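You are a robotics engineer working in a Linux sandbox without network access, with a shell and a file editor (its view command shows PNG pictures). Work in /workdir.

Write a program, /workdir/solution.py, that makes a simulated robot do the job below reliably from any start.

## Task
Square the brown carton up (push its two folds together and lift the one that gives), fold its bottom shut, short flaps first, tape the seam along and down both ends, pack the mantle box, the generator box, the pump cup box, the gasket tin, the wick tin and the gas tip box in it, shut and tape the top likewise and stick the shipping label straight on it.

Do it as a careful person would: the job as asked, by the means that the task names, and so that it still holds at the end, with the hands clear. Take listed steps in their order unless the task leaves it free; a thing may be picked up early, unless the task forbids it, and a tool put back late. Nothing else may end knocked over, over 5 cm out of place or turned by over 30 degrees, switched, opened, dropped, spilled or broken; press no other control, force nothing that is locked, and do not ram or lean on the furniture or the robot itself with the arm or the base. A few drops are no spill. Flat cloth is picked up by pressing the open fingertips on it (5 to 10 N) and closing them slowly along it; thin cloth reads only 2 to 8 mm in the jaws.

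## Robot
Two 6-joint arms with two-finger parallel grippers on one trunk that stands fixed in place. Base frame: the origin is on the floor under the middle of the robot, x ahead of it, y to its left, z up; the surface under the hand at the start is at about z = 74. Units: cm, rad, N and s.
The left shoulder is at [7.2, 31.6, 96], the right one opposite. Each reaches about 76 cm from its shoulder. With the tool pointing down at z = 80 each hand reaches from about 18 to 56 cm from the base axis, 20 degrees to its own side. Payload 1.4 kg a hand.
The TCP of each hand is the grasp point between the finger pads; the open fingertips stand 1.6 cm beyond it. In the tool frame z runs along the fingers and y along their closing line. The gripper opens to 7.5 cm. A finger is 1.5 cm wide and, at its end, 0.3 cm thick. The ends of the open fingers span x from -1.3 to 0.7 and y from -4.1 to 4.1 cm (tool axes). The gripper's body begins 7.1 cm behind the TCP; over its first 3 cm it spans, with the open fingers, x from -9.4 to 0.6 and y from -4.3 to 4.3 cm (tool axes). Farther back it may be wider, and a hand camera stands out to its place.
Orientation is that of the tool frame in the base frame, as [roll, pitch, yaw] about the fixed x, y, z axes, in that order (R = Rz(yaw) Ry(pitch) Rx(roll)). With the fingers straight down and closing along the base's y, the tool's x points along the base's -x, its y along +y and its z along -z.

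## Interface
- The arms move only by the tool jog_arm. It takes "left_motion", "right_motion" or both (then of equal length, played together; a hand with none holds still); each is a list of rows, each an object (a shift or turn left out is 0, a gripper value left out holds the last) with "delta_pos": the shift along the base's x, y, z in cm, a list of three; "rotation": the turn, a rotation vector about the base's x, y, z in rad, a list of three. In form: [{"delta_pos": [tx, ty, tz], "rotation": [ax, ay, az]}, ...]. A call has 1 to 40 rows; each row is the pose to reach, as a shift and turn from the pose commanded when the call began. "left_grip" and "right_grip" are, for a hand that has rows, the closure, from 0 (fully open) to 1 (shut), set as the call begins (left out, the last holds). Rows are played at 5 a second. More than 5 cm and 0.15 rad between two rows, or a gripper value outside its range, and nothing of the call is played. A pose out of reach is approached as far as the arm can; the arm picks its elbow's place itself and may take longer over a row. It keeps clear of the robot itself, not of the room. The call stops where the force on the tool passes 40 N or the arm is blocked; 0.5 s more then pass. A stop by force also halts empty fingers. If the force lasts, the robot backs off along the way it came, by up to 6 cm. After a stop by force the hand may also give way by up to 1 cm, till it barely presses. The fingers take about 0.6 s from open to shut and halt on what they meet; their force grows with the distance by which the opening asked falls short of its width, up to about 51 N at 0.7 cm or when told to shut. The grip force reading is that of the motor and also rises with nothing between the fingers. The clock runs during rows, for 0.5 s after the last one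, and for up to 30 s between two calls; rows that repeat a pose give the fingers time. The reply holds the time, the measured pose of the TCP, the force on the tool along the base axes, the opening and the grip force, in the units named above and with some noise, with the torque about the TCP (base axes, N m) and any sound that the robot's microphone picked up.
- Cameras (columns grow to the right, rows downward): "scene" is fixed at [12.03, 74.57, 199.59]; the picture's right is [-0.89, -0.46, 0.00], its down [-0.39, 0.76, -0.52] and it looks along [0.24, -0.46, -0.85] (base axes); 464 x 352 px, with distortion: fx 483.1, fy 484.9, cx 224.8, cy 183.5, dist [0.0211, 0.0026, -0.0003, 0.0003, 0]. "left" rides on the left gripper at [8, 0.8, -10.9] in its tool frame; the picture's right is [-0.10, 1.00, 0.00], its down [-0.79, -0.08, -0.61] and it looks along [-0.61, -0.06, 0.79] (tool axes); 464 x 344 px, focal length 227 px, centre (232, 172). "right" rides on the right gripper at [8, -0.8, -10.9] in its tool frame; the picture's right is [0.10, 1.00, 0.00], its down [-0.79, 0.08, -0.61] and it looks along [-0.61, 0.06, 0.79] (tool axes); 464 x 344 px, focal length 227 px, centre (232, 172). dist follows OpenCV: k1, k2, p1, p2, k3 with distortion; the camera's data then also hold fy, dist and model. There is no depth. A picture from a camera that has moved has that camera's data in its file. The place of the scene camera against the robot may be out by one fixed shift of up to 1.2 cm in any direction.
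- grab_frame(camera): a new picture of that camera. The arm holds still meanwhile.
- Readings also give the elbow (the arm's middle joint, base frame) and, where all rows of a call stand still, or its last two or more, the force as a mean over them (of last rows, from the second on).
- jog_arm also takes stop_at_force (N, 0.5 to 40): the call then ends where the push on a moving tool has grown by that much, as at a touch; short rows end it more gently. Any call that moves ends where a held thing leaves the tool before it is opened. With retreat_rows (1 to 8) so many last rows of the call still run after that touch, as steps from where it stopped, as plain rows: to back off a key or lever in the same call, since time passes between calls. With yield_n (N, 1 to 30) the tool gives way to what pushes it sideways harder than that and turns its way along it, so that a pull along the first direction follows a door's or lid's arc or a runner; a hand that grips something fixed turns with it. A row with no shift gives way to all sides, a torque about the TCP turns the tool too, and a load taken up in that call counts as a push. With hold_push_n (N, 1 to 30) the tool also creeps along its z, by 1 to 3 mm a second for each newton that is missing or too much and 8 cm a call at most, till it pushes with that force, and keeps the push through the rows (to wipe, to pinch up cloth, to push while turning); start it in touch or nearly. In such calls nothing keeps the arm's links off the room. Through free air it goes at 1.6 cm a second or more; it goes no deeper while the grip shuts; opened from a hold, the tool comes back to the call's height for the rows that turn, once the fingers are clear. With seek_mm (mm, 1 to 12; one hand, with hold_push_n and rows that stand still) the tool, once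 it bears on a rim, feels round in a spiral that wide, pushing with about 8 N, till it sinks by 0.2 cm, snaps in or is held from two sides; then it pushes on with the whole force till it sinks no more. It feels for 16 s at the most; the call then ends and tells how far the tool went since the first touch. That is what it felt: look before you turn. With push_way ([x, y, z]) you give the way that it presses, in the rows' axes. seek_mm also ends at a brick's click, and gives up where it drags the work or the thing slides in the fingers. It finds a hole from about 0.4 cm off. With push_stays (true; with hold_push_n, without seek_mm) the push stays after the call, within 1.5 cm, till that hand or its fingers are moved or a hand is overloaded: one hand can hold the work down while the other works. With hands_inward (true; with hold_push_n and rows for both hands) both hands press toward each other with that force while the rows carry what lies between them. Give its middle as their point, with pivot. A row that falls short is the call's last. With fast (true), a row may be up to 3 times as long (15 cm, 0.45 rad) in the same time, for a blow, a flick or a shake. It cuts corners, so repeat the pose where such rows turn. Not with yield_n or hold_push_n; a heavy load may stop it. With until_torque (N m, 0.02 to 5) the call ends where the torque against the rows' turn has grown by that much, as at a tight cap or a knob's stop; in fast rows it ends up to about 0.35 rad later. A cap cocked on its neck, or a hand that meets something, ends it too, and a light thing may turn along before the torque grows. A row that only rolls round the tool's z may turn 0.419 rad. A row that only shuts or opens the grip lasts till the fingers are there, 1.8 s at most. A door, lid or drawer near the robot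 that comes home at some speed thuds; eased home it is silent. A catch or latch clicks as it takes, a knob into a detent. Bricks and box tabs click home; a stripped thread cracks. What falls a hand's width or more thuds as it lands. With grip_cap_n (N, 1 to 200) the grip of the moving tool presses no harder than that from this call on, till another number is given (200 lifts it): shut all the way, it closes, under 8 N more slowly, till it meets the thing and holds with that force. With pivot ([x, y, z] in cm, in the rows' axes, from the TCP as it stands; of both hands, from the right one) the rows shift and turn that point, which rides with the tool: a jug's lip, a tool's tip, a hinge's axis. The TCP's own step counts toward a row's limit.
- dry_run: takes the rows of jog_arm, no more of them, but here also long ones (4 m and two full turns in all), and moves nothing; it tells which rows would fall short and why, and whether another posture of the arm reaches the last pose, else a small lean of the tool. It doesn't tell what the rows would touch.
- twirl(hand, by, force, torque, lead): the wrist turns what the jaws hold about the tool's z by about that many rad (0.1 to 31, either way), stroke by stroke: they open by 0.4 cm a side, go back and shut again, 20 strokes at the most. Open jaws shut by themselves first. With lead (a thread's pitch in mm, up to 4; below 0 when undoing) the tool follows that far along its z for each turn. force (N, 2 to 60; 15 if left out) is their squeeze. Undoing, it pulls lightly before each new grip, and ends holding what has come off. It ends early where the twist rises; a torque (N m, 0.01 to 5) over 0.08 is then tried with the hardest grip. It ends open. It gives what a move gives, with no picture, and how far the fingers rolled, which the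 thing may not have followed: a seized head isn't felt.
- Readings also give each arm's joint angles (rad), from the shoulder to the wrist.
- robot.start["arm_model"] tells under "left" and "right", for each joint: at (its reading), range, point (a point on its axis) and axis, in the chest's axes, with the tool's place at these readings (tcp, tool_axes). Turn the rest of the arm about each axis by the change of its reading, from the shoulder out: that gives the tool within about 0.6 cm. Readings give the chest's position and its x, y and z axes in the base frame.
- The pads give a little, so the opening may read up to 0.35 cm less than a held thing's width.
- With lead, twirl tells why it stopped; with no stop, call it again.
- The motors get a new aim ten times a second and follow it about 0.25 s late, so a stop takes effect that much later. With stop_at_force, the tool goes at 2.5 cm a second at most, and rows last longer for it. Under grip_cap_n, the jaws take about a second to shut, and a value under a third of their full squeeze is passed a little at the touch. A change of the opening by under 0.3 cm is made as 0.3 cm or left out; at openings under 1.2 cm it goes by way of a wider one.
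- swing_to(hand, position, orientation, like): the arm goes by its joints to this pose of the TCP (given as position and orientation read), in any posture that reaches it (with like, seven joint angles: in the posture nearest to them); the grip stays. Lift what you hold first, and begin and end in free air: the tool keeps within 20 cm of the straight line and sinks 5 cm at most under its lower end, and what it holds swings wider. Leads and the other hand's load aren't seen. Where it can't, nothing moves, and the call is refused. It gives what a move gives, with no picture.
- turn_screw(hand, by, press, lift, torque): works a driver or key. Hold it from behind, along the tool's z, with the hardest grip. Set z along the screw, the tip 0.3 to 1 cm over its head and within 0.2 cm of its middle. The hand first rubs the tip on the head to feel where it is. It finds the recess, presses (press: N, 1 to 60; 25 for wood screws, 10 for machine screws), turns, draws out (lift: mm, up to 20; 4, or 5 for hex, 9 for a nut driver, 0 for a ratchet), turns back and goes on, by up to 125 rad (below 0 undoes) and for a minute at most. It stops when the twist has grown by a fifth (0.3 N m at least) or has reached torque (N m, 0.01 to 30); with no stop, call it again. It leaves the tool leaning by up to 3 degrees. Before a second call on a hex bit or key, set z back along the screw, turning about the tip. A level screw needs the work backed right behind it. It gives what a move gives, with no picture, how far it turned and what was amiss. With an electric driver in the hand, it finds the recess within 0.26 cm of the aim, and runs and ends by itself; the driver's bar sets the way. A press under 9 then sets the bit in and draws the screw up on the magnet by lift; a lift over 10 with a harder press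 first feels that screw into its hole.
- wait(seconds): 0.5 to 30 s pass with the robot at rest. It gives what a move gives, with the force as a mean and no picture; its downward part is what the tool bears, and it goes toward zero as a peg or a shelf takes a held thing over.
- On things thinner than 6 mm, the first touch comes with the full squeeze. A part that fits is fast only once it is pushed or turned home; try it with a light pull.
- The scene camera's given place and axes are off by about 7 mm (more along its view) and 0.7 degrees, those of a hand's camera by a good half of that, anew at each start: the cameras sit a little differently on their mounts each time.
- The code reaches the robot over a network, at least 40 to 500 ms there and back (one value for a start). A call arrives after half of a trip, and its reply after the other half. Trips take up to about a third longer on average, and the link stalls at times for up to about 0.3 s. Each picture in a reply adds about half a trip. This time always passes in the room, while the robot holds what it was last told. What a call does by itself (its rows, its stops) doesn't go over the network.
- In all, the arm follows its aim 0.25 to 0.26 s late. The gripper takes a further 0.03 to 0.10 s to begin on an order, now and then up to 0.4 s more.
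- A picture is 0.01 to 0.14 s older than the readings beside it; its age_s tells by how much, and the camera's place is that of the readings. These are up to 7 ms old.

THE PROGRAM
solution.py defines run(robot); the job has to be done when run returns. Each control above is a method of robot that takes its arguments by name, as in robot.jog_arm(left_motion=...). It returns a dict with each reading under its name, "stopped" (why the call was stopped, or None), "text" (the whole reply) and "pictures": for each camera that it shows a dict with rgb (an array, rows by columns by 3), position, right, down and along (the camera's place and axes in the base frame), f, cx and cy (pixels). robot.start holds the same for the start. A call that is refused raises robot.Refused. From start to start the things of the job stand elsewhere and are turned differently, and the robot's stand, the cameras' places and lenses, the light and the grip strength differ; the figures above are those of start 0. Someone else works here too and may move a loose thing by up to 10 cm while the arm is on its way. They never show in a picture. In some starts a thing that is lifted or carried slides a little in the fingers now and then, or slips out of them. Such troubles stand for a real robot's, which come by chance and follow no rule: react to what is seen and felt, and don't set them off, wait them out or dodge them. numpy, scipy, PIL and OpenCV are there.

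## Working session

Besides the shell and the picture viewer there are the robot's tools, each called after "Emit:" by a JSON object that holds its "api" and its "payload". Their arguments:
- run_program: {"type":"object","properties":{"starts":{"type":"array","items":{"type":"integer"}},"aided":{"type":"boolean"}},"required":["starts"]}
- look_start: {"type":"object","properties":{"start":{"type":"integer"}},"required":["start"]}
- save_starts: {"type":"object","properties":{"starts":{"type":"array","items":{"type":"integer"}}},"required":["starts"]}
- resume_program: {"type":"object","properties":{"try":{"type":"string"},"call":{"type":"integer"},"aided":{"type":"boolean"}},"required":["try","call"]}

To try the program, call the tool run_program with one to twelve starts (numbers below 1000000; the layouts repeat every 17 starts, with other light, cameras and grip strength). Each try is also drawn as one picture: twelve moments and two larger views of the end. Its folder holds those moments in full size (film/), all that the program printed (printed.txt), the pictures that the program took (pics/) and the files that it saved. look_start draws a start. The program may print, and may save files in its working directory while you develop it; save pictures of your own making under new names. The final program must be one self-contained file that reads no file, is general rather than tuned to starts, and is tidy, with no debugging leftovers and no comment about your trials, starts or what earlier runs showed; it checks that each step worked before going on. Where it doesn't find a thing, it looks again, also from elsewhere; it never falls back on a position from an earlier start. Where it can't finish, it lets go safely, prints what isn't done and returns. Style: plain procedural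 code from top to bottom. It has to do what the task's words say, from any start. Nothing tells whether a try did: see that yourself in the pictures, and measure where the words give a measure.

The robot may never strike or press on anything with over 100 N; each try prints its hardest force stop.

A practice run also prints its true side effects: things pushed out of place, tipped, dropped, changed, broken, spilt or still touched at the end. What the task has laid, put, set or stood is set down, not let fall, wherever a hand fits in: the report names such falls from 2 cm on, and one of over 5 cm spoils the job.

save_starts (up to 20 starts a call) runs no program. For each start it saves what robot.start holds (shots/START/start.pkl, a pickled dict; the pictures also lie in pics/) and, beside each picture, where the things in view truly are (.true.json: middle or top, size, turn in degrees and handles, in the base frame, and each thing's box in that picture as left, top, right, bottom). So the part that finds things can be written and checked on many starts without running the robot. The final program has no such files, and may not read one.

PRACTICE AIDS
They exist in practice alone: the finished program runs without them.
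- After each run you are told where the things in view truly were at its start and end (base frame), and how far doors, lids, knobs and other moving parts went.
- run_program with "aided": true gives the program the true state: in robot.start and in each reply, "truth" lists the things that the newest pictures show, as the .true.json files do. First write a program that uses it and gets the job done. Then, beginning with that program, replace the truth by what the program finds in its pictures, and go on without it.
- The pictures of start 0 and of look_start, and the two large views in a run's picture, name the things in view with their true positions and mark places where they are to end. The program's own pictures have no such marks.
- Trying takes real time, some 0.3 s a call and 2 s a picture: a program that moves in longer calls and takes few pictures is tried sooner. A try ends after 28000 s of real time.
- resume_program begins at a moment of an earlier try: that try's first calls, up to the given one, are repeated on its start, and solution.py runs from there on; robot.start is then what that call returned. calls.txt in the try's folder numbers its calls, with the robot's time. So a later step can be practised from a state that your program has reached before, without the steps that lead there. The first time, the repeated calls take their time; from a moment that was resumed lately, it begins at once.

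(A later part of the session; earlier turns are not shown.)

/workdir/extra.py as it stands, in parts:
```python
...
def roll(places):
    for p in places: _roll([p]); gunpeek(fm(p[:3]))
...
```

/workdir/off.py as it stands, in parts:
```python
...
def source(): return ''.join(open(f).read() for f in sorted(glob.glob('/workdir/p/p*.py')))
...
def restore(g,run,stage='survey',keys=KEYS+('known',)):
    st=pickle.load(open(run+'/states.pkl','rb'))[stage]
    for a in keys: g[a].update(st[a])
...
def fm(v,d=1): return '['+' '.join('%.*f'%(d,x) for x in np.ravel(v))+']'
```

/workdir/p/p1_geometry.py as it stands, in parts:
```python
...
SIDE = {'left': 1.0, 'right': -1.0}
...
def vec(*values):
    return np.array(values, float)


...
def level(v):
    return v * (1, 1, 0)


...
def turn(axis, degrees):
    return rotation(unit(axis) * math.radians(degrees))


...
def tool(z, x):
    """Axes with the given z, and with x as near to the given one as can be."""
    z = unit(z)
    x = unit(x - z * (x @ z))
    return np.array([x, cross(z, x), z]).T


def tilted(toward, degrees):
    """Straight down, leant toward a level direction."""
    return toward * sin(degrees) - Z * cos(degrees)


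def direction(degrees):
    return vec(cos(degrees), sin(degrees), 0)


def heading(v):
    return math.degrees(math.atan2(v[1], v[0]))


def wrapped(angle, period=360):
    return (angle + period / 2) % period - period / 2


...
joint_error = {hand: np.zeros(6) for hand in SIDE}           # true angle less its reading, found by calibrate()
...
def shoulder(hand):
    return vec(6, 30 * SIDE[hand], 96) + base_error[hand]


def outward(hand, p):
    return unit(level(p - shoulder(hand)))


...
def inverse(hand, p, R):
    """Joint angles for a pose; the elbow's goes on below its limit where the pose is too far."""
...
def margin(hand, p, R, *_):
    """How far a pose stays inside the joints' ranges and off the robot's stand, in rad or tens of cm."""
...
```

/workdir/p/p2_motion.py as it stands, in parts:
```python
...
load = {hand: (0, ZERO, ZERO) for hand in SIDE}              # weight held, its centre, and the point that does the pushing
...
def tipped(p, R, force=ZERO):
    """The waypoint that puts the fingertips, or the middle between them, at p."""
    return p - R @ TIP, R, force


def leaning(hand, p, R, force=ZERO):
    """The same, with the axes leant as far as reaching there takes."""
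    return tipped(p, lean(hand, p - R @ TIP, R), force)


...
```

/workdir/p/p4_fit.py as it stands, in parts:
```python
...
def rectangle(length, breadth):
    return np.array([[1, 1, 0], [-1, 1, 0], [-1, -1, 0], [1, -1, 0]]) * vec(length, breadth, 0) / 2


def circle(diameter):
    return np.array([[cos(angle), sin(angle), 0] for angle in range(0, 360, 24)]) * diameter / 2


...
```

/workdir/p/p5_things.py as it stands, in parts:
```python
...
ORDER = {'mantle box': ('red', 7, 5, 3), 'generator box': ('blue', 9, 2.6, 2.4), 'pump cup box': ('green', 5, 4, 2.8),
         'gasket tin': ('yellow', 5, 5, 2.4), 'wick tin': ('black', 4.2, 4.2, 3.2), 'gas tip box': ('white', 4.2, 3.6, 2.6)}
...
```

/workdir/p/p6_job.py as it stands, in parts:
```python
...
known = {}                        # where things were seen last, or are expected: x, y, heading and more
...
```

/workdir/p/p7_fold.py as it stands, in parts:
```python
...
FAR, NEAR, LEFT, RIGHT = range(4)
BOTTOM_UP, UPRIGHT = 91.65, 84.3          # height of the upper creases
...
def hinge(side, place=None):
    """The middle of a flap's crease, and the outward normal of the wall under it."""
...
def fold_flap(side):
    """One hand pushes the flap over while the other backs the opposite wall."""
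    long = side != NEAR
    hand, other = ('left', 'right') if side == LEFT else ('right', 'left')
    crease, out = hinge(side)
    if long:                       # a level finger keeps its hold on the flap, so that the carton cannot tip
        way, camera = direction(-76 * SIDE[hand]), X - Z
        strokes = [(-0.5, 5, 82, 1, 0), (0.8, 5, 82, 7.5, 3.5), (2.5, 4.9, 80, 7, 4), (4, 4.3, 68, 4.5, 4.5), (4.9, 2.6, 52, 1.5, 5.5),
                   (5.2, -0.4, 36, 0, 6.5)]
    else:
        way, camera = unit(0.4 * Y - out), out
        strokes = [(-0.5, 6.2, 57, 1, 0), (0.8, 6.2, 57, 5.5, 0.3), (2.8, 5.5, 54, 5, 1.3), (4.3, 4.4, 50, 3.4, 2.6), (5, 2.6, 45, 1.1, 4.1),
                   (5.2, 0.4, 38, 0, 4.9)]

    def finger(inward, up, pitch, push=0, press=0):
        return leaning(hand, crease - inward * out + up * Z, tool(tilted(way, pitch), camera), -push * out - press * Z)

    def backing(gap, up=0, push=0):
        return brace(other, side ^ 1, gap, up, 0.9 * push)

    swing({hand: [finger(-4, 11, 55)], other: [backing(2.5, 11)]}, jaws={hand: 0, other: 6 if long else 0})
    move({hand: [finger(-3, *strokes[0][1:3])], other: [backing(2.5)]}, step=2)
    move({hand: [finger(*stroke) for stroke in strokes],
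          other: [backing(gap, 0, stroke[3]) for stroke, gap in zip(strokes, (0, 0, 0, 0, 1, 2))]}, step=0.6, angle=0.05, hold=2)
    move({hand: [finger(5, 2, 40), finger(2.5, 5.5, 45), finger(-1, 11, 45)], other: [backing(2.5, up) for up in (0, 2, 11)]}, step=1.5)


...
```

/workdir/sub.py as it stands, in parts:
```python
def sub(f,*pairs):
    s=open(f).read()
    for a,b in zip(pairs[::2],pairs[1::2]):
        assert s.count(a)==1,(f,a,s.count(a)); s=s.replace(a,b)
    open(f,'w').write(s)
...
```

```bash
cd /workdir && cat col.py rows.py pic.py sub.py; ./lc.sh 124_start4 take_gun | cut -c1-220
```

```text
"""clearance between a hand (true pose) and the carton; exec'd after the job source"""
def carton_points(state,rim):
    c,F=open_carton(rim)(np.r_[state,np.zeros(8)][:8]); P=[];N=[]
    for k,f in enumerate(F):
        a,b,cc,d=c[f]; n=max(2,int(np.linalg.norm(b-a)/.6)); m=max(2,int(np.linalg.norm(d-a)/.8))
        u,v=np.meshgrid(np.linspace(0,1,n),np.linspace(0,1,m)); p=a+u.reshape(-1,1)*(b-a)+v.reshape(-1,1)*(d-a); P.append(p); N+=[['wL','wN','wR','wF','far','near','left','right'][k]]*len(p)
    return np.vstack(P),np.array(N)
def _box(L,lo,hi):
    d=np.maximum(np.array(lo)-L,L-np.array(hi)); return np.linalg.norm(np.maximum(d,0),axis=1)+np.minimum(d.max(1),0)
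def _cap(L,a,b,r):
    a,b=np.array(a,float),np.array(b,float); t=np.clip((L-a)@(b-a)/((b-a)@(b-a)),0,1); return np.linalg.norm(L-a-t[:,None]*(b-a),axis=1)-r
def hand_room(hand,p,R,P,N,w=0):
    L=(P-p)@R; J=forward(hand,inverse(hand,p,R))[2]
    D={'body':_box(L,(-9.4,-4.3,-10.1),(.6,4.3,-7.1)),'motor':_cap(L,(-4.4,0,-11),(-4.4,0,-17),3.3),'cam':_cap(L,(8,0,-10.9),(8.1,0,-11),1.8),'stalk':_cap(L,(7,0,-11.5),(0,0,-12),.6),
       'wrist':_cap(P,J[3],J[4],3.5),'fore':_cap(P,J[2]+.3*(J[3]-J[2]),J[3],3),
       'fing':np.min([_cap(L,(x,s*(w/2+y),z),(x0,s*(w/2+.8),-7),.7) for s in (1,-1) for x,y,z,x0 in ((-.3,.2,-2,-.3),(-1,.2,-2,-4))],0)}
    return {k:(d.min(),N[d.argmin()]) for k,d in D.items()}
def show_room(*a,most=2.5,**k): return ' '.join('%s-%s %.1f'%(n,v[1],v[0]) for n,v in hand_room(*a,**k).items() if v[0]<most)
"""rows.py RUN first last [l|r]: true pose, error against the aim and effort after each call"""
from off import *
import sys
exec(source()); g=globals(); run=sys.argv[1]; restore(g,run,keys=KEYS)
for n,st,r,cmd,a,H,*ld in pickle.load(open(run+'/dev.pkl','rb'))['log']:
    if int(sys.argv[2])<=n<=int(sys.argv[3]):
        link['reply']=r; command.update(cmd); o=[]
        if ld: load.update(ld[0]); borne.update(ld[1])
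        for h in H:
            if len(sys.argv)>4 and h[0]!=sys.argv[4]: continue
            p,R=pose(h); o.append('%s%s e%s a%s F%s/%s w%.2f'%(h[0],fm(p),fm(p-a[h][0]),fm(np.degrees(between(a[h][1],R)),0),fm(effort(h),0),fm(a[h][2],0),width(h)))
        if o: print(n,'%.0fs'%r['clock'],*o,(r['stopped'] or '')[:30])
"""pic.py RUN out cols scale n1 n2 ... : montage of recorded looks"""
import sys,pickle,cv2,numpy as np
L={l['n']:l for l in pickle.load(open('runs/'+sys.argv[1]+'/dev.pkl','rb'))['looks']}
if len(sys.argv)==2: print(*['%d%s'%(n,l['hand'][0]) for n,l in L.items() if n>60]); sys.exit()
ims=[]
for n in sys.argv[5:]:
    im=cv2.imdecode(L[int(n)]['png'],1)[:344,:,::-1].copy(); sc=float(sys.argv[4]); im=cv2.resize(im,None,fx=sc,fy=sc,interpolation=cv2.INTER_CUBIC if sc>1 else cv2.INTER_AREA)
    cv2.putText(im,n,(3,14),0,.5,(0,255,255),1); ims.append(im)
c=int(sys.argv[3]); ims+=[ims[0]*0]*(-len(ims)%c)
cv2.imwrite(sys.argv[2],np.vstack([np.hstack(ims[i:i+c]) for i in range(0,len(ims),c)]))
def sub(f,*pairs):
    s=open(f).read()
    for a,b in zip(pairs[::2],pairs[1::2]):
        assert s.count(a)==1,(f,a,s.count(a)); s=s.replace(a,b)
    open(f,'w').write(s)
def redef(f,name,text):
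    """replace the top-level function name by text"""
    import re
    s=open(f).read(); m=re.search(r'^def %s\(.*?(?=^\S)'%name,s+'\n#',re.S|re.M); assert m,name
    open(f,'w').write(s[:m.start()]+text.strip('\n')+('\n\n\n' if text.strip() else '')+s[m.end():])
J='p/p6_job.py'
== 4 TAKE_GUN gun at [56.5 -30.4 0.4] 0.69 [56.3 -30.8 78.1] gun up est [6.7 -26.5 -3.3] 78 true [7.4 -26.8 -2.6] 77 F [-1 1 0] [43.7 -6.2] [11 1 nan 89 nan 45] LAY_TAPE gun held est [6.8 -26.6 -3.2] 78 true [7.5 -26.8 -
  gun [14.0 -5.5 9.0] est [13.7 0.4 -5.0] 9 true [12.8 -0.5 -5.8] 9 F [1 -0 -1] [43.7 -6.8] [11 2 91 90 90 90] 
  gun [12.6 -5.5 9.0] est [13.1 0.2 -5.6] 11 true [12.6 -0.5 -6.3] 11 F [0 -0 -0] [43.7 -6.8] [11 2 91 90 90 90] 
  gun [12.6 -5.5 9.0] est [12.9 0.4 -5.2] 11 true [12.6 -0.5 -6.0] 12 F [-5 -1 2] [43.7 -6.8] [11 2 91 90 90 90] 169:!  heard: rip 
  gun [12.6 -3.5 11.0] est [12.7 0.3 -3.0] 12 true [12.5 -0.5 -3.8] 13 F [-4 -1 1] [43.7 -6.8] [11 2 91 90 90 90] 
  gun [12.6 -1.3 15.0] est [12.7 0.2 -1.9] 16 true [12.3 -0.4 -2.6] 16 F [-5 -0 1] [43.7 -6.8] [11 2 91 90 90 90] 175:!  heard: rip 
  gun [12.6 -0.3 15.0] est [12.7 0.4 -1.0] 16 true [12.5 -0.4 -1.8] 17 F [-2 -1 -0] [43.7 -6.8] [11 2 91 90 90 90] 
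  gun [11.8 1.3 15.0] est [12.1 0.4 1.3] 16 true [11.7 -0.5 0.5] 17 F [-1 -1 -1] [43.7 -6.8] [11 2 91 90 90 90] 
  gun [8.5 1.5 15.0] est [8.1 0.5 2.3] 15 true [7.7 0.1 1.5] 16 F [2 0 -1] [43.7 -6.9] [11 2 91 90 90 90] 184:!  heard: rip 
  gun [8.5 1.2 15.0] est [8.0 0.8 2.4] 15 true [7.9 0.1 1.1] 16 F [1 0 -10] [43.7 -6.8] [11 2 91 90 90 90] 188:!  heard: rip, rip, rip 
  gun [2.0 1.2 25.0] est [2.8 0.6 2.3] 28 true [2.9 0.0 1.2] 29 F [-1 -0 -10] [43.5 -6.8] [11 nan 91 90 90 90] 191:!  heard: rip, rip, rip, rip 
  gun [-5.5 1.2 38.0] est [-4.7 0.6 2.4] 42 true [-4.3 0.0 1.1] 42 F [-2 -1 -9] [43.5 -6.8] [11 nan 91 90 90 90] 196:!  heard: rip, rip 
  gun [-11.0 1.2 48.0] est [-9.9 0.2 2.3] 52 true [-9.4 -0.3 1.3] 53 F [-1 -0 -7] [43.7 -6.8] [11 2 91 90 90 90] 
  gun [-11.3 1.2 50.0] est [-10.6 0.1 2.1] 53 true [-10.1 -0.2 1.2] 53 F [4 3 -3] [43.7 -6.8] [11 2 91 90 90 90] 202:!  heard: rip 
  gun [-13.4 0.0 52.0] est [-13.9 0.8 0.2] 52 true [-13.4 0.5 -0.8] 52 F [4 2 -3] [43.7 -6.8] [11 2 91 90 90 90] 
  gun [-14.0 -2.4 52.0] est [-14.5 0.2 -3.0] 51 true [-14.0 0.0 -4.1] 51 F [8 10 -9] [43.7 -6.8] [11 2 91 90 90 90] 
  gun [-12.6 -2.7 52.0] est [-13.4 0.3 -3.6] 49 true [-12.9 -0.1 -4.6] 49 F [9 10 -10] [43.7 -6.8] [11 2 91 90 90 90] 211:!  heard: rip 
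  gun [-12.6 -2.7 52.0] est [-12.7 -0.0 -3.4] 50 true [-12.2 -0.5 -4.4] 51 F [11 7 -7] [44.5 -6.7] [13 2 91 90 90 90] 
  gun [-12.6 -5.5 52.0] est [-12.2 -0.2 -5.7] 53 true [-11.8 -0.5 -6.8] 53 F [13 10 -9] [44.9 -6.6] [14 2 91 90 90 90] 217:!  heard: snap 
  gun [-12.6 -5.5 28.0] est [-11.6 0.7 -4.4] 31 true [-11.6 0.4 -5.7] 31 F [7 3 -6] [45.6 -6.2] [13 2 91 90 90 90] 
  gun [-12.6 -5.5 28.0] est [-12.6 0.8 -4.9] 28 true [-12.7 0.4 -6.3] 27 F [2 1 -4] [45.6 -6.2] [13 2 91 90 90 90] 
  gun [-17.0 -5.9 22.0] est [-17.5 0.6 -5.7] 22 true [-17.6 0.3 -7.1] 21 F [2 2 -4] [45.6 -6.2] [13 2 91 90 90 90] PUT_GUN DONE
```

```bash
cd /workdir && cat off.py | head -40; python3 rows.py runs/124_start4 118 140; ./lc.sh 124 fold_flaps '^(carton|>|!)' | cut -c1-900
```

```text
"""offline access to a run"""
import glob,pickle,cv2,numpy as np,json,os
np.set_printoptions(precision=2,suppress=True,linewidth=170)
def source(): return ''.join(open(f).read() for f in sorted(glob.glob('/workdir/p/p*.py')))
def folder(s): return glob.glob('/workdir/runs/11[234]_start%d'%s)[0]
KEYS=('joint_error','base_error','mount_error','white')
def restore(g,run,stage='survey',keys=KEYS+('known',)):
    st=pickle.load(open(run+'/states.pkl','rb'))[stage]
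    for a in keys: g[a].update(st[a])
def looks(g,run,stage=None):
    L=[l for l in pickle.load(open(run+'/dev.pkl','rb'))['looks'] if stage in (None,l['stage'])]
    V=[dict(g['make_view'](l['hand'],dict(l['cam'],rgb=cv2.imdecode(l['png'],1)),l['w']>7),n=l['n'],truth=l['truth'],stage=l['stage']) for l in L if l['hand']!='scene']
    return V,{k:o for l in L for k,o in l['truth'].items()}
def surveyed(g,s,again=False):
    """views of survey s under the present calibration code (cached)"""
    f='/workdir/v/cal_%d.pkl'%s
    if again or not os.path.exists(f):
        for h in g['SIDE']:
            g['joint_error'][h]=np.zeros(6); g['mount_error'][h]=np.zeros(6); g['base_error'][h]=np.zeros(3); g['white'][h]=np.zeros(2); g['command'][h]=(np.zeros(3),np.eye(3))
        V,T=looks(g,folder(s)); keep=g['pose']; g['pose']=lambda h:(); g['calibrate'](V); g['pose']=keep; g['balance'](V)
        pickle.dump({k:g[k] for k in KEYS},open(f,'wb'))
    for k,v in pickle.load(open(f,'rb')).items(): g[k].update(v)
    return looks(g,folder(s))
def fm(v,d=1): return '['+' '.join('%.*f'%(d,x) for x in np.ravel(v))+']'
118 276s r[50.8 -8.7 87.7] e[-0.1 0.2 -0.5] a[0 1 0] F[0 0 1]/[0 0 0] w4.57 
119 278s r[50.4 -9.0 88.9] e[-0.4 -0.1 -0.6] a[-0 1 -0] F[1 0 1]/[0 0 0] w5.59 
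120 280s r[50.3 -8.9 90.3] e[-0.3 0.1 -0.7] a[-0 1 -0] F[0 0 1]/[0 0 0] w6.59 
121 284s r[50.3 -8.9 94.5] e[0.0 0.1 -0.3] a[0 1 -0] F[-0 0 2]/[0 0 0] w7.49 
122 286s r[50.0 -8.9 103.3] e[-0.0 0.2 -0.4] a[-0 1 -0] F[-0 0 1]/[0 0 0] w7.49 
123 290s l[32.0 7.0 112.1] e[0.0 -0.2 -0.2] a[0 0 0] F[-0 0 1]/[0 0 0] w7.50 r[27.8 -20.5 113.3] e[-0.1 0.0 0.2] a[0 -1 -0] F[-0 -0 0]/[0 0 0] w7.49 
126 295s l[40.4 6.3 103.4] e[-0.0 0.1 -0.0] a[0 0 0] F[0 -0 0]/[0 0 0] w0.00 r[43.2 -23.1 101.1] e[-0.0 -0.1 -0.3] a[-0 0 0] F[0 -0 1]/[0 0 0] w5.99 
127 298s l[40.5 5.5 96.3] e[0.0 0.1 -0.3] a[0 0 0] F[-0 0 1]/[0 0 0] w0.00 r[43.8 -18.5 90.5] e[-0.0 0.2 0.0] a[0 0 0] F[-0 -0 -0]/[0 0 0] w5.99 
128 305s l[42.0 -3.6 93.3] e[-0.2 -0.4 0.9] a[-1 -0 -0] F[0 0 -7]/[0 0 -6] w0.00 r[43.8 -18.1 90.4] e[0.1 0.0 -0.1] a[0 -0 0] F[-0 -0 -0]/[0 0 0] w5.99 
129 309s l[40.9 3.0 103.6] e[-0.1 -0.0 -0.0] a[0 -0 0] F[-2 2 3]/[0 0 0] w0.00 r[43.1 -23.1 101.2] e[-0.1 -0.0 -0.3] a[-0 0 0] F[0 -1 1]/[0 0 0] w5.99 
130 314s l[33.8 6.4 112.1] e[0.1 -0.3 -0.2] a[-0 0 -0] F[-0 0 -0]/[0 0 0] w7.49 r[27.1 -21.3 113.3] e[-0.1 0.1 -0.2] a[0 -0 0] F[-1 -1 2]/[0 0 0] w7.49 
133 321s l[40.6 8.3 101.3] e[-0.0 0.1 -0.1] a[0 0 0] F[-0 0 1]/[0 0 0] w5.99 r[44.3 -21.0 102.5] e[-0.0 0.0 -0.4] a[-0 1 -0] F[-1 -1 1]/[0 0 0] w0.00 
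134 324s l[41.2 4.0 90.2] e[0.1 0.1 -0.3] a[0 0 0] F[0 -1 0]/[0 0 0] w5.99 r[44.5 -20.1 96.4] e[0.1 0.0 -0.3] a[-1 0 -0] F[-2 -1 1]/[0 0 0] w0.00 
135 333s l[41.1 3.2 90.3] e[-0.1 -0.2 -0.2] a[0 0 0] F[-0 0 1]/[0 0 0] w5.99 r[43.0 -11.2 95.3] e[0.6 0.6 3.7] a[3 7 2] F[2 1 -9]/[0 0 -6] w0.00 
136 334s l[41.1 3.5 90.2] e[-0.1 0.1 -0.3] a[0 1 0] F[-0 0 0]/[0 0 0] w5.99 r[42.6 -10.8 98.5] e[0.2 1.1 6.9] a[6 -9 3] F[1 -2 -9]/[0 0 -6] w0.00 stopped in row 6 (right hand):
137 341s l[40.6 8.2 101.4] e[-0.0 0.0 -0.0] a[-0 -1 -0] F[-1 1 0]/[0 0 0] w5.99 r[43.6 -18.2 101.2] e[0.0 -0.3 -1.6] a[-1 3 -1] F[-1 -0 3]/[0 0 0] w0.00 
138 347s l[32.6 6.9 112.7] e[0.1 -0.1 -0.2] a[-0 -0 -0] F[-0 1 1]/[0 0 0] w7.49 r[27.9 -22.4 112.5] e[-0.3 -0.1 -0.9] a[2 1 1] F[-2 -4 4]/[0 0 0] w7.50 
== 1 >fold_far 78:(46.9 -1.0 5 -3)69 -1 -0 -4 >fold1 85:(46.1 -1.1 5 -2)69 53 -0 -4 >crease1 101:(44.6 -1.4 4 -3)69 113 -0 -4 >crease0 117:(46.1 -1.6 7 -3)94 87 -0 -4 >leadright:3 126:(42.0 -5.8 10 -3)93 87 -0 -4 >fold2 133:(42.8 -7.2 9 -3)93 90 47 -4 >fold3 140:(43.2 -6.2 9 0)93 87 47 47
== 4 >fold_far 86:(42.3 -6.0 5 -2)69 -0 0 -4 >fold1 93:(41.6 -6.1 4 -2)68 53 0 -5 >crease1 109:(40.3 -6.0 4 -3)68 111 0 -5 >crease0 125:(42.0 -6.6 9 -3)93 89 -0 -5 >fold2 132:(43.0 -8.0 10 -3)91 90 48 -5 >fold3 136:! stopped in row 6 (right hand): the force on the tool passed its limit at 40 N (the readings are from after the 140:(43.7 -6.2 11 1)91 89 47 45 169:!  heard: rip 175:!  heard: rip 184:!  heard: rip 188:!  heard: rip, rip, rip 191:!  heard: rip, rip, rip, rip 196:!  heard: rip, rip 202:!  heard: rip 211:!  heard: rip 217:!  heard: snap
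== 12 >fold_far 86:(43.7 -4.0 5 -3)69 -1 0 -4 >fold1 93:(43.1 -4.1 5 -3)69 53 0 -4 >crease1 109:(41.6 -4.1 5 -3)68 110 -0 -4 >crease0 125:(42.9 -4.7 9 -3)94 89 -0 -4 >leadright:3 134:(41.2 -2.4 12 -3)94 89 -0 -4 >fold2 141:(42.4 -3.7 12 -3)94 90 47 -4 >fold3 148:[41.5 -2.2] [10 -5 91 106 46 46] 0.27 true [42.6 -1.9] [11 0 94 89 47 47] z86.6 174:!  heard: rip 177:!  heard: rip 180:!  heard: rip 186:!  heard: rip 192:!  heard: rip 196:!  heard: rip, rip 199:!  heard: rip, rip, rip, rip 204:!  heard: rip, rip 219:!  heard: rip 222:!  heard: rip 225:!  heard: snap
```

```bash
cd /workdir && cat > t.py <<'E'
from off import *
exec(source()); g=globals(); restore(g,'runs/124_start4','132')
D=pickle.load(open('runs/124_start4/dev.pkl','rb'))['log']
for n,st,r,cmd,a,H,*ld in D:
    if n in (134,135,136): print(n,'read',np.delete(r['right_joint angles'],2),'cmd',inverse('right',*cmd['right']),'aim',inverse('right',*a['right'][:2]), r['right_contact_force'], r['right_elbow'])
print(known['carton'], joint_error['right'])
strokes = [(-0.5, 5, 82, 1, 0), (0.8, 5, 82, 7.5, 3.5), (2.5, 4.9, 80, 7, 4), (4, 4.3, 68, 4.5, 4.5), (4.9, 2.6, 52, 1.5, 5.5), (5.2, -0.4, 36, 0, 6.5),(5,2,40,0,0),(2.5,5.5,45,0,0),(-1,11,45,0,0)]
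crease,out=hinge(RIGHT)
for inward,up,pitch,*_ in strokes:
    w=leaning('right',crease-inward*out+up*Z,tool(tilted(direction(76),pitch),X-Z)); print(inward,up,pitch,inverse('right',*w[:2]),'%.2f'%margin('right',*w))
E
python3 t.py
```

```text
134 read [-0.13  0.21  2.21  0.12  0.21 -1.72] cmd [-0.14  0.22  2.2   0.13  0.19 -1.72] aim [-0.14  0.22  2.21  0.08  0.17 -1.72] [-3.4, 2.4, 0.0] [13.4, -30.99, 121.78]
135 read [ 0.3   0.23  2.7  -1.04  0.94 -1.9 ] cmd [ 0.31  0.3   2.74 -0.84  0.98 -1.91] aim [ 0.31  0.52  2.76 -1.5   0.96 -1.98] [-3.8, -2.5, 17.8] [13.6, -27.6, 121.71]
136 read [ 0.32  0.41  2.73 -1.51  0.95 -1.93] cmd [ 0.32  0.56  2.78 -1.3   1.   -1.96] aim [ 0.31  0.52  2.76 -1.5   0.96 -1.98] [0.7, 0.1, 2.9] [17.8, -26.09, 120.3]
[ 43.    -7.96  10.87  -2.93  91.25 106.94  42.38  -3.74] [-0.   -0.    0.   -0.05 -0.03 -0.  ]
-0.5 5 82 [-0.07  0.18  2.33 -0.27  0.23 -1.45] 0.18
0.8 5 82 [-0.03  0.17  2.37 -0.39  0.26 -1.35] 0.17
2.5 4.9 80 [ 0.03  0.15  2.37 -0.38  0.33 -1.35] 0.17
4 4.3 68 [ 0.13  0.1   2.23  0.08  0.53 -1.62] 0.21
4.9 2.6 52 [ 0.24  0.12  2.08  0.4   0.8  -1.85] 0.21
5.2 -0.4 36 [ 0.31  0.52  2.76 -1.5   0.96 -1.98] 0.04
5 2 40 [ 0.32  0.16  1.95  0.61  1.   -2.01] 0.05
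2.5 5.5 45 [ 0.17 -0.06  2.51 -0.32  0.77 -1.97] 0.09
-1 11 45 [ 0.04 -0.02  2.69 -0.96  0.66 -1.96] 0.09
```

```bash
cd /workdir && cat > t.py <<'E'
from off import *
exec(source()); g=globals(); restore(g,'runs/124_start4','132')
strokes = [(-4,11,55),(-3,5,82),(-0.5, 5, 82), (2.5, 4.9, 80), (4, 4.3, 68), (4.9, 2.6, 52), (5.2, -0.4, 36),(5,2,40),(2.5,5.5,45),(-1,11,45)]
for hand,side in (('right',RIGHT),('left',LEFT)):
  for rim in (BOTTOM_UP,UPRIGHT):
    for hd,c in ((76,1),(76,.6),(76,.3),(76,0),(68,.6),(68,.3)):
        worst=[]
        for inward,up,pitch in strokes:
            m=9
            for pl in ((40,-6,12),(42.5,-8,11),(41,0,15),(42,-2,12),(40,-10,9)):
                known['carton'][:3]=pl; known['rim']=rim; crease,out=hinge(side)
                m=min(m,margin(hand,*tipped(crease-inward*out+up*Z,tool(tilted(direction(-hd*SIDE[hand]),pitch),c*X-Z))))
            worst.append(m)
        print(hand,rim,hd,c,fm(worst,2))
E
python3 t.py
```

```text
right 91.65 76 1 [-0.26 -0.18 0.14 0.14 0.17 0.16 -0.03 0.01 -0.02 -0.17]
right 91.65 76 0.6 [0.05 0.09 0.14 0.15 0.19 0.23 0.25 0.26 0.27 0.15]
right 91.65 76 0.3 [0.33 0.11 0.14 0.16 0.20 0.24 0.27 0.27 0.29 0.31]
right 91.65 76 0 [0.31 0.11 0.13 0.17 0.21 0.26 0.29 0.30 0.31 0.29]
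right 91.65 68 0.6 [0.28 0.13 0.12 0.12 0.16 0.20 0.23 0.24 0.25 0.31]
right 91.65 68 0.3 [0.30 0.14 0.13 0.13 0.17 0.22 0.25 0.26 0.27 0.33]
right 84.3 76 1 [-0.26 -0.18 0.12 0.12 0.14 0.16 -0.03 0.01 -0.02 -0.17]
right 84.3 76 0.6 [0.05 0.09 0.13 0.13 0.15 0.19 0.21 0.21 0.22 0.15]
right 84.3 76 0.3 [0.27 0.11 0.14 0.14 0.16 0.20 0.23 0.23 0.24 0.29]
right 84.3 76 0 [0.29 0.11 0.13 0.15 0.18 0.22 0.25 0.25 0.26 0.31]
right 84.3 68 0.6 [0.22 0.11 0.10 0.10 0.12 0.16 0.19 0.19 0.20 0.24]
right 84.3 68 0.3 [0.24 0.12 0.11 0.11 0.13 0.18 0.21 0.21 0.22 0.26]
left 91.65 76 1 [0.20 0.12 0.12 0.14 0.19 0.24 0.17 0.23 0.25 0.16]
left 91.65 76 0.6 [0.28 0.13 0.13 0.15 0.20 0.26 0.30 0.30 0.29 0.32]
left 91.65 76 0.3 [0.29 0.14 0.14 0.16 0.21 0.27 0.29 0.30 0.31 0.30]
left 91.65 76 0 [0.31 0.15 0.16 0.17 0.23 0.29 0.27 0.28 0.30 0.28]
left 91.65 68 0.6 [0.26 0.10 0.11 0.13 0.18 0.24 0.29 0.29 0.28 0.31]
left 91.65 68 0.3 [0.27 0.11 0.12 0.14 0.19 0.25 0.31 0.31 0.29 0.32]
left 84.3 76 1 [0.20 0.10 0.11 0.12 0.16 0.20 0.17 0.23 0.23 0.16]
left 84.3 76 0.6 [0.22 0.11 0.11 0.13 0.17 0.22 0.26 0.26 0.24 0.26]
left 84.3 76 0.3 [0.23 0.12 0.12 0.14 0.18 0.23 0.28 0.28 0.26 0.28]
left 84.3 76 0 [0.25 0.13 0.14 0.15 0.19 0.25 0.31 0.30 0.28 0.30]
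left 84.3 68 0.6 [0.19 0.08 0.09 0.11 0.15 0.20 0.25 0.24 0.22 0.24]
left 84.3 68 0.3 [0.21 0.09 0.10 0.12 0.16 0.22 0.27 0.26 0.24 0.26]
```

```bash
cd /workdir && python3 - <<'E'
from sub import *
sub('p/p7_fold.py','direction(-76 * SIDE[hand]), X - Z','direction(-76 * SIDE[hand]), 0.6 * X - Z')
E
cat > t.py <<'E'
from off import *
exec(source()); g=globals()
for s in range(17):
    for k,v in pickle.load(open('v/cal_%d.pkl'%s,'rb')).items(): g[k].update(v)
    K=pickle.load(open('v/known_%d.pkl'%s,'rb')); o=[]
    def outl(n):
        c,l,b,h=ORDER[n]; P=(circle(l) if 'tin' in n else rectangle(l,b))@turn(Z,K[n][2]).T+vec(*K[n][:2],0)
        return np.vstack([np.linspace(a,b,10) for a,b in zip(P,np.roll(P,1,0))])
    for n in ORDER:
        p=vec(*K[n][:2],0); r=np.linalg.norm(level(p-shoulder('left'))); rel=wrapped(K[n][2]-heading(outward('left',p)),180)
        gap=min(np.linalg.norm(outl(n)[:,None]-outl(m),axis=2).min() for m in ORDER if m!=n)
        o.append('%s(%2.0f,%2.0f) r%2.0f %s g%.1f'%(n[:4],*p[:2],r,'    ' if 'tin' in n else '%4.0f'%rel,gap))
    print('%2d'%s,*o)
E
python3 t.py
```

```text
 0 mant(56,28) r48   -3 g4.3 gene(57,50) r53  -25 g4.3 pump(46,29) r38    1 g4.3 gask(57,39) r50      g5.6 wick(46,40) r40      g6.4 gas (46,50) r43  -29 g4.3
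 1 mant(43,39) r39   54 g4.1 gene(64,32) r59   65 g4.1 pump(47,49) r46   46 g4.1 gask(53,35) r48      g5.6 wick(57,45) r54      g6.1 gas (67,42) r63   61 g4.1
 2 mant(56,23) r51   -4 g4.2 gene(60,44) r56  -26 g4.3 pump(46,25) r41   -1 g4.2 gask(59,34) r53      g5.6 wick(48,35) r43      g6.3 gas (49,46) r46  -29 g4.3
 3 mant(53,37) r48   62 g4.3 gene(32,43) r30   44 g4.4 pump(49,27) r44   80 g4.3 gask(43,41) r39      g5.5 wick(40,30) r34      g6.3 gas (29,33) r23   69 g4.4
 4 mant(46,38) r42    7 g4.2 gene(39,58) r44  -20 g4.6 pump(37,34) r32   14 g4.2 gask(43,48) r43      g5.5 wick(33,44) r32      g6.4 gas (28,54) r34  -24 g4.6
 5 mant(34,19) r29  -35 g4.4 gene(51,32) r44  -59 g4.3 pump(28,28) r21  -47 g4.4 gask(43,25) r36      g5.6 wick(36,34) r29      g6.3 gas (44,41) r39  -69 g4.3
 6 mant(57,40) r50   68 g4.3 gene(36,42) r31   56 g4.4 pump(56,30) r48   86 g4.3 gask(47,42) r41      g5.5 wick(45,31) r38      g6.3 gas (34,31) r27   82 g4.4
 7 mant(56,30) r51   35 g4.2 gene(43,46) r41   11 g4.3 pump(48,23) r43   48 g4.2 gask(51,38) r46      g5.5 wick(42,32) r36      g6.5 gas (34,40) r30   20 g4.3
 8 mant(28,40) r24   44 g4.5 gene(49,34) r42   64 g4.1 pump(32,50) r32   33 g4.5 gask(38,36) r32      g5.6 wick(41,47) r39      g6.3 gas (52,44) r48   57 g4.1
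 9 mant(55,25) r48   33 g4.4 gene(44,44) r39    7 g4.3 pump(46,20) r40   45 g4.4 gask(50,35) r43      g5.5 wick(41,29) r33      g6.3 gas (34,38) r28   15 g4.3
10 mant(56,14) r52   25 g4.3 gene(52,35) r46    2 g4.3 pump(46,12) r43   35 g4.3 gask(55,25) r49      g5.5 wick(44,23) r38      g6.3 gas (41,33) r35    6 g4.3
11 mant(55,34) r48   13 g4.3 gene(47,54) r47  -11 g4.2 pump(45,31) r38   21 g4.3 gask(51,44) r47      g5.6 wick(41,40) r36      g6.4 gas (36,50) r36  -12 g4.2
12 mant(52,62) r55  -70 g4.2 gene(41,43) r37  -56 g4.3 pump(61,56) r59  -58 g4.2 gask(46,53) r45      g5.4 wick(55,47) r51      g6.2 gas (51,38) r44  -39 g4.3
13 mant(62,28) r55   21 g4.3 gene(54,48) r50   -1 g4.3 pump(52,24) r45   30 g4.3 gask(58,38) r52      g5.5 wick(48,34) r41      g6.4 gas (43,44) r39    2 g4.3
14 mant(47,54) r47  -55 g4.3 gene(40,34) r33  -30 g4.3 pump(57,50) r54  -40 g4.3 gask(43,44) r39      g5.4 wick(53,40) r48      g6.3 gas (50,30) r43  -19 g4.3
15 mant(51,33) r45   -6 g4.3 gene(51,54) r51  -30 g4.3 pump(41,33) r34   -3 g4.3 gask(52,44) r47      g5.6 wick(41,44) r37      g6.3 gas (40,55) r41  -35 g4.3
16 mant(57,30) r49   84 g4.3 gene(35,31) r28   82 g4.1 pump(56,20) r50  -80 g4.3 gask(46,31) r39      g5.4 wick(45,21) r39      g6.3 gas (34,20) r29  -72 g4.1
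```

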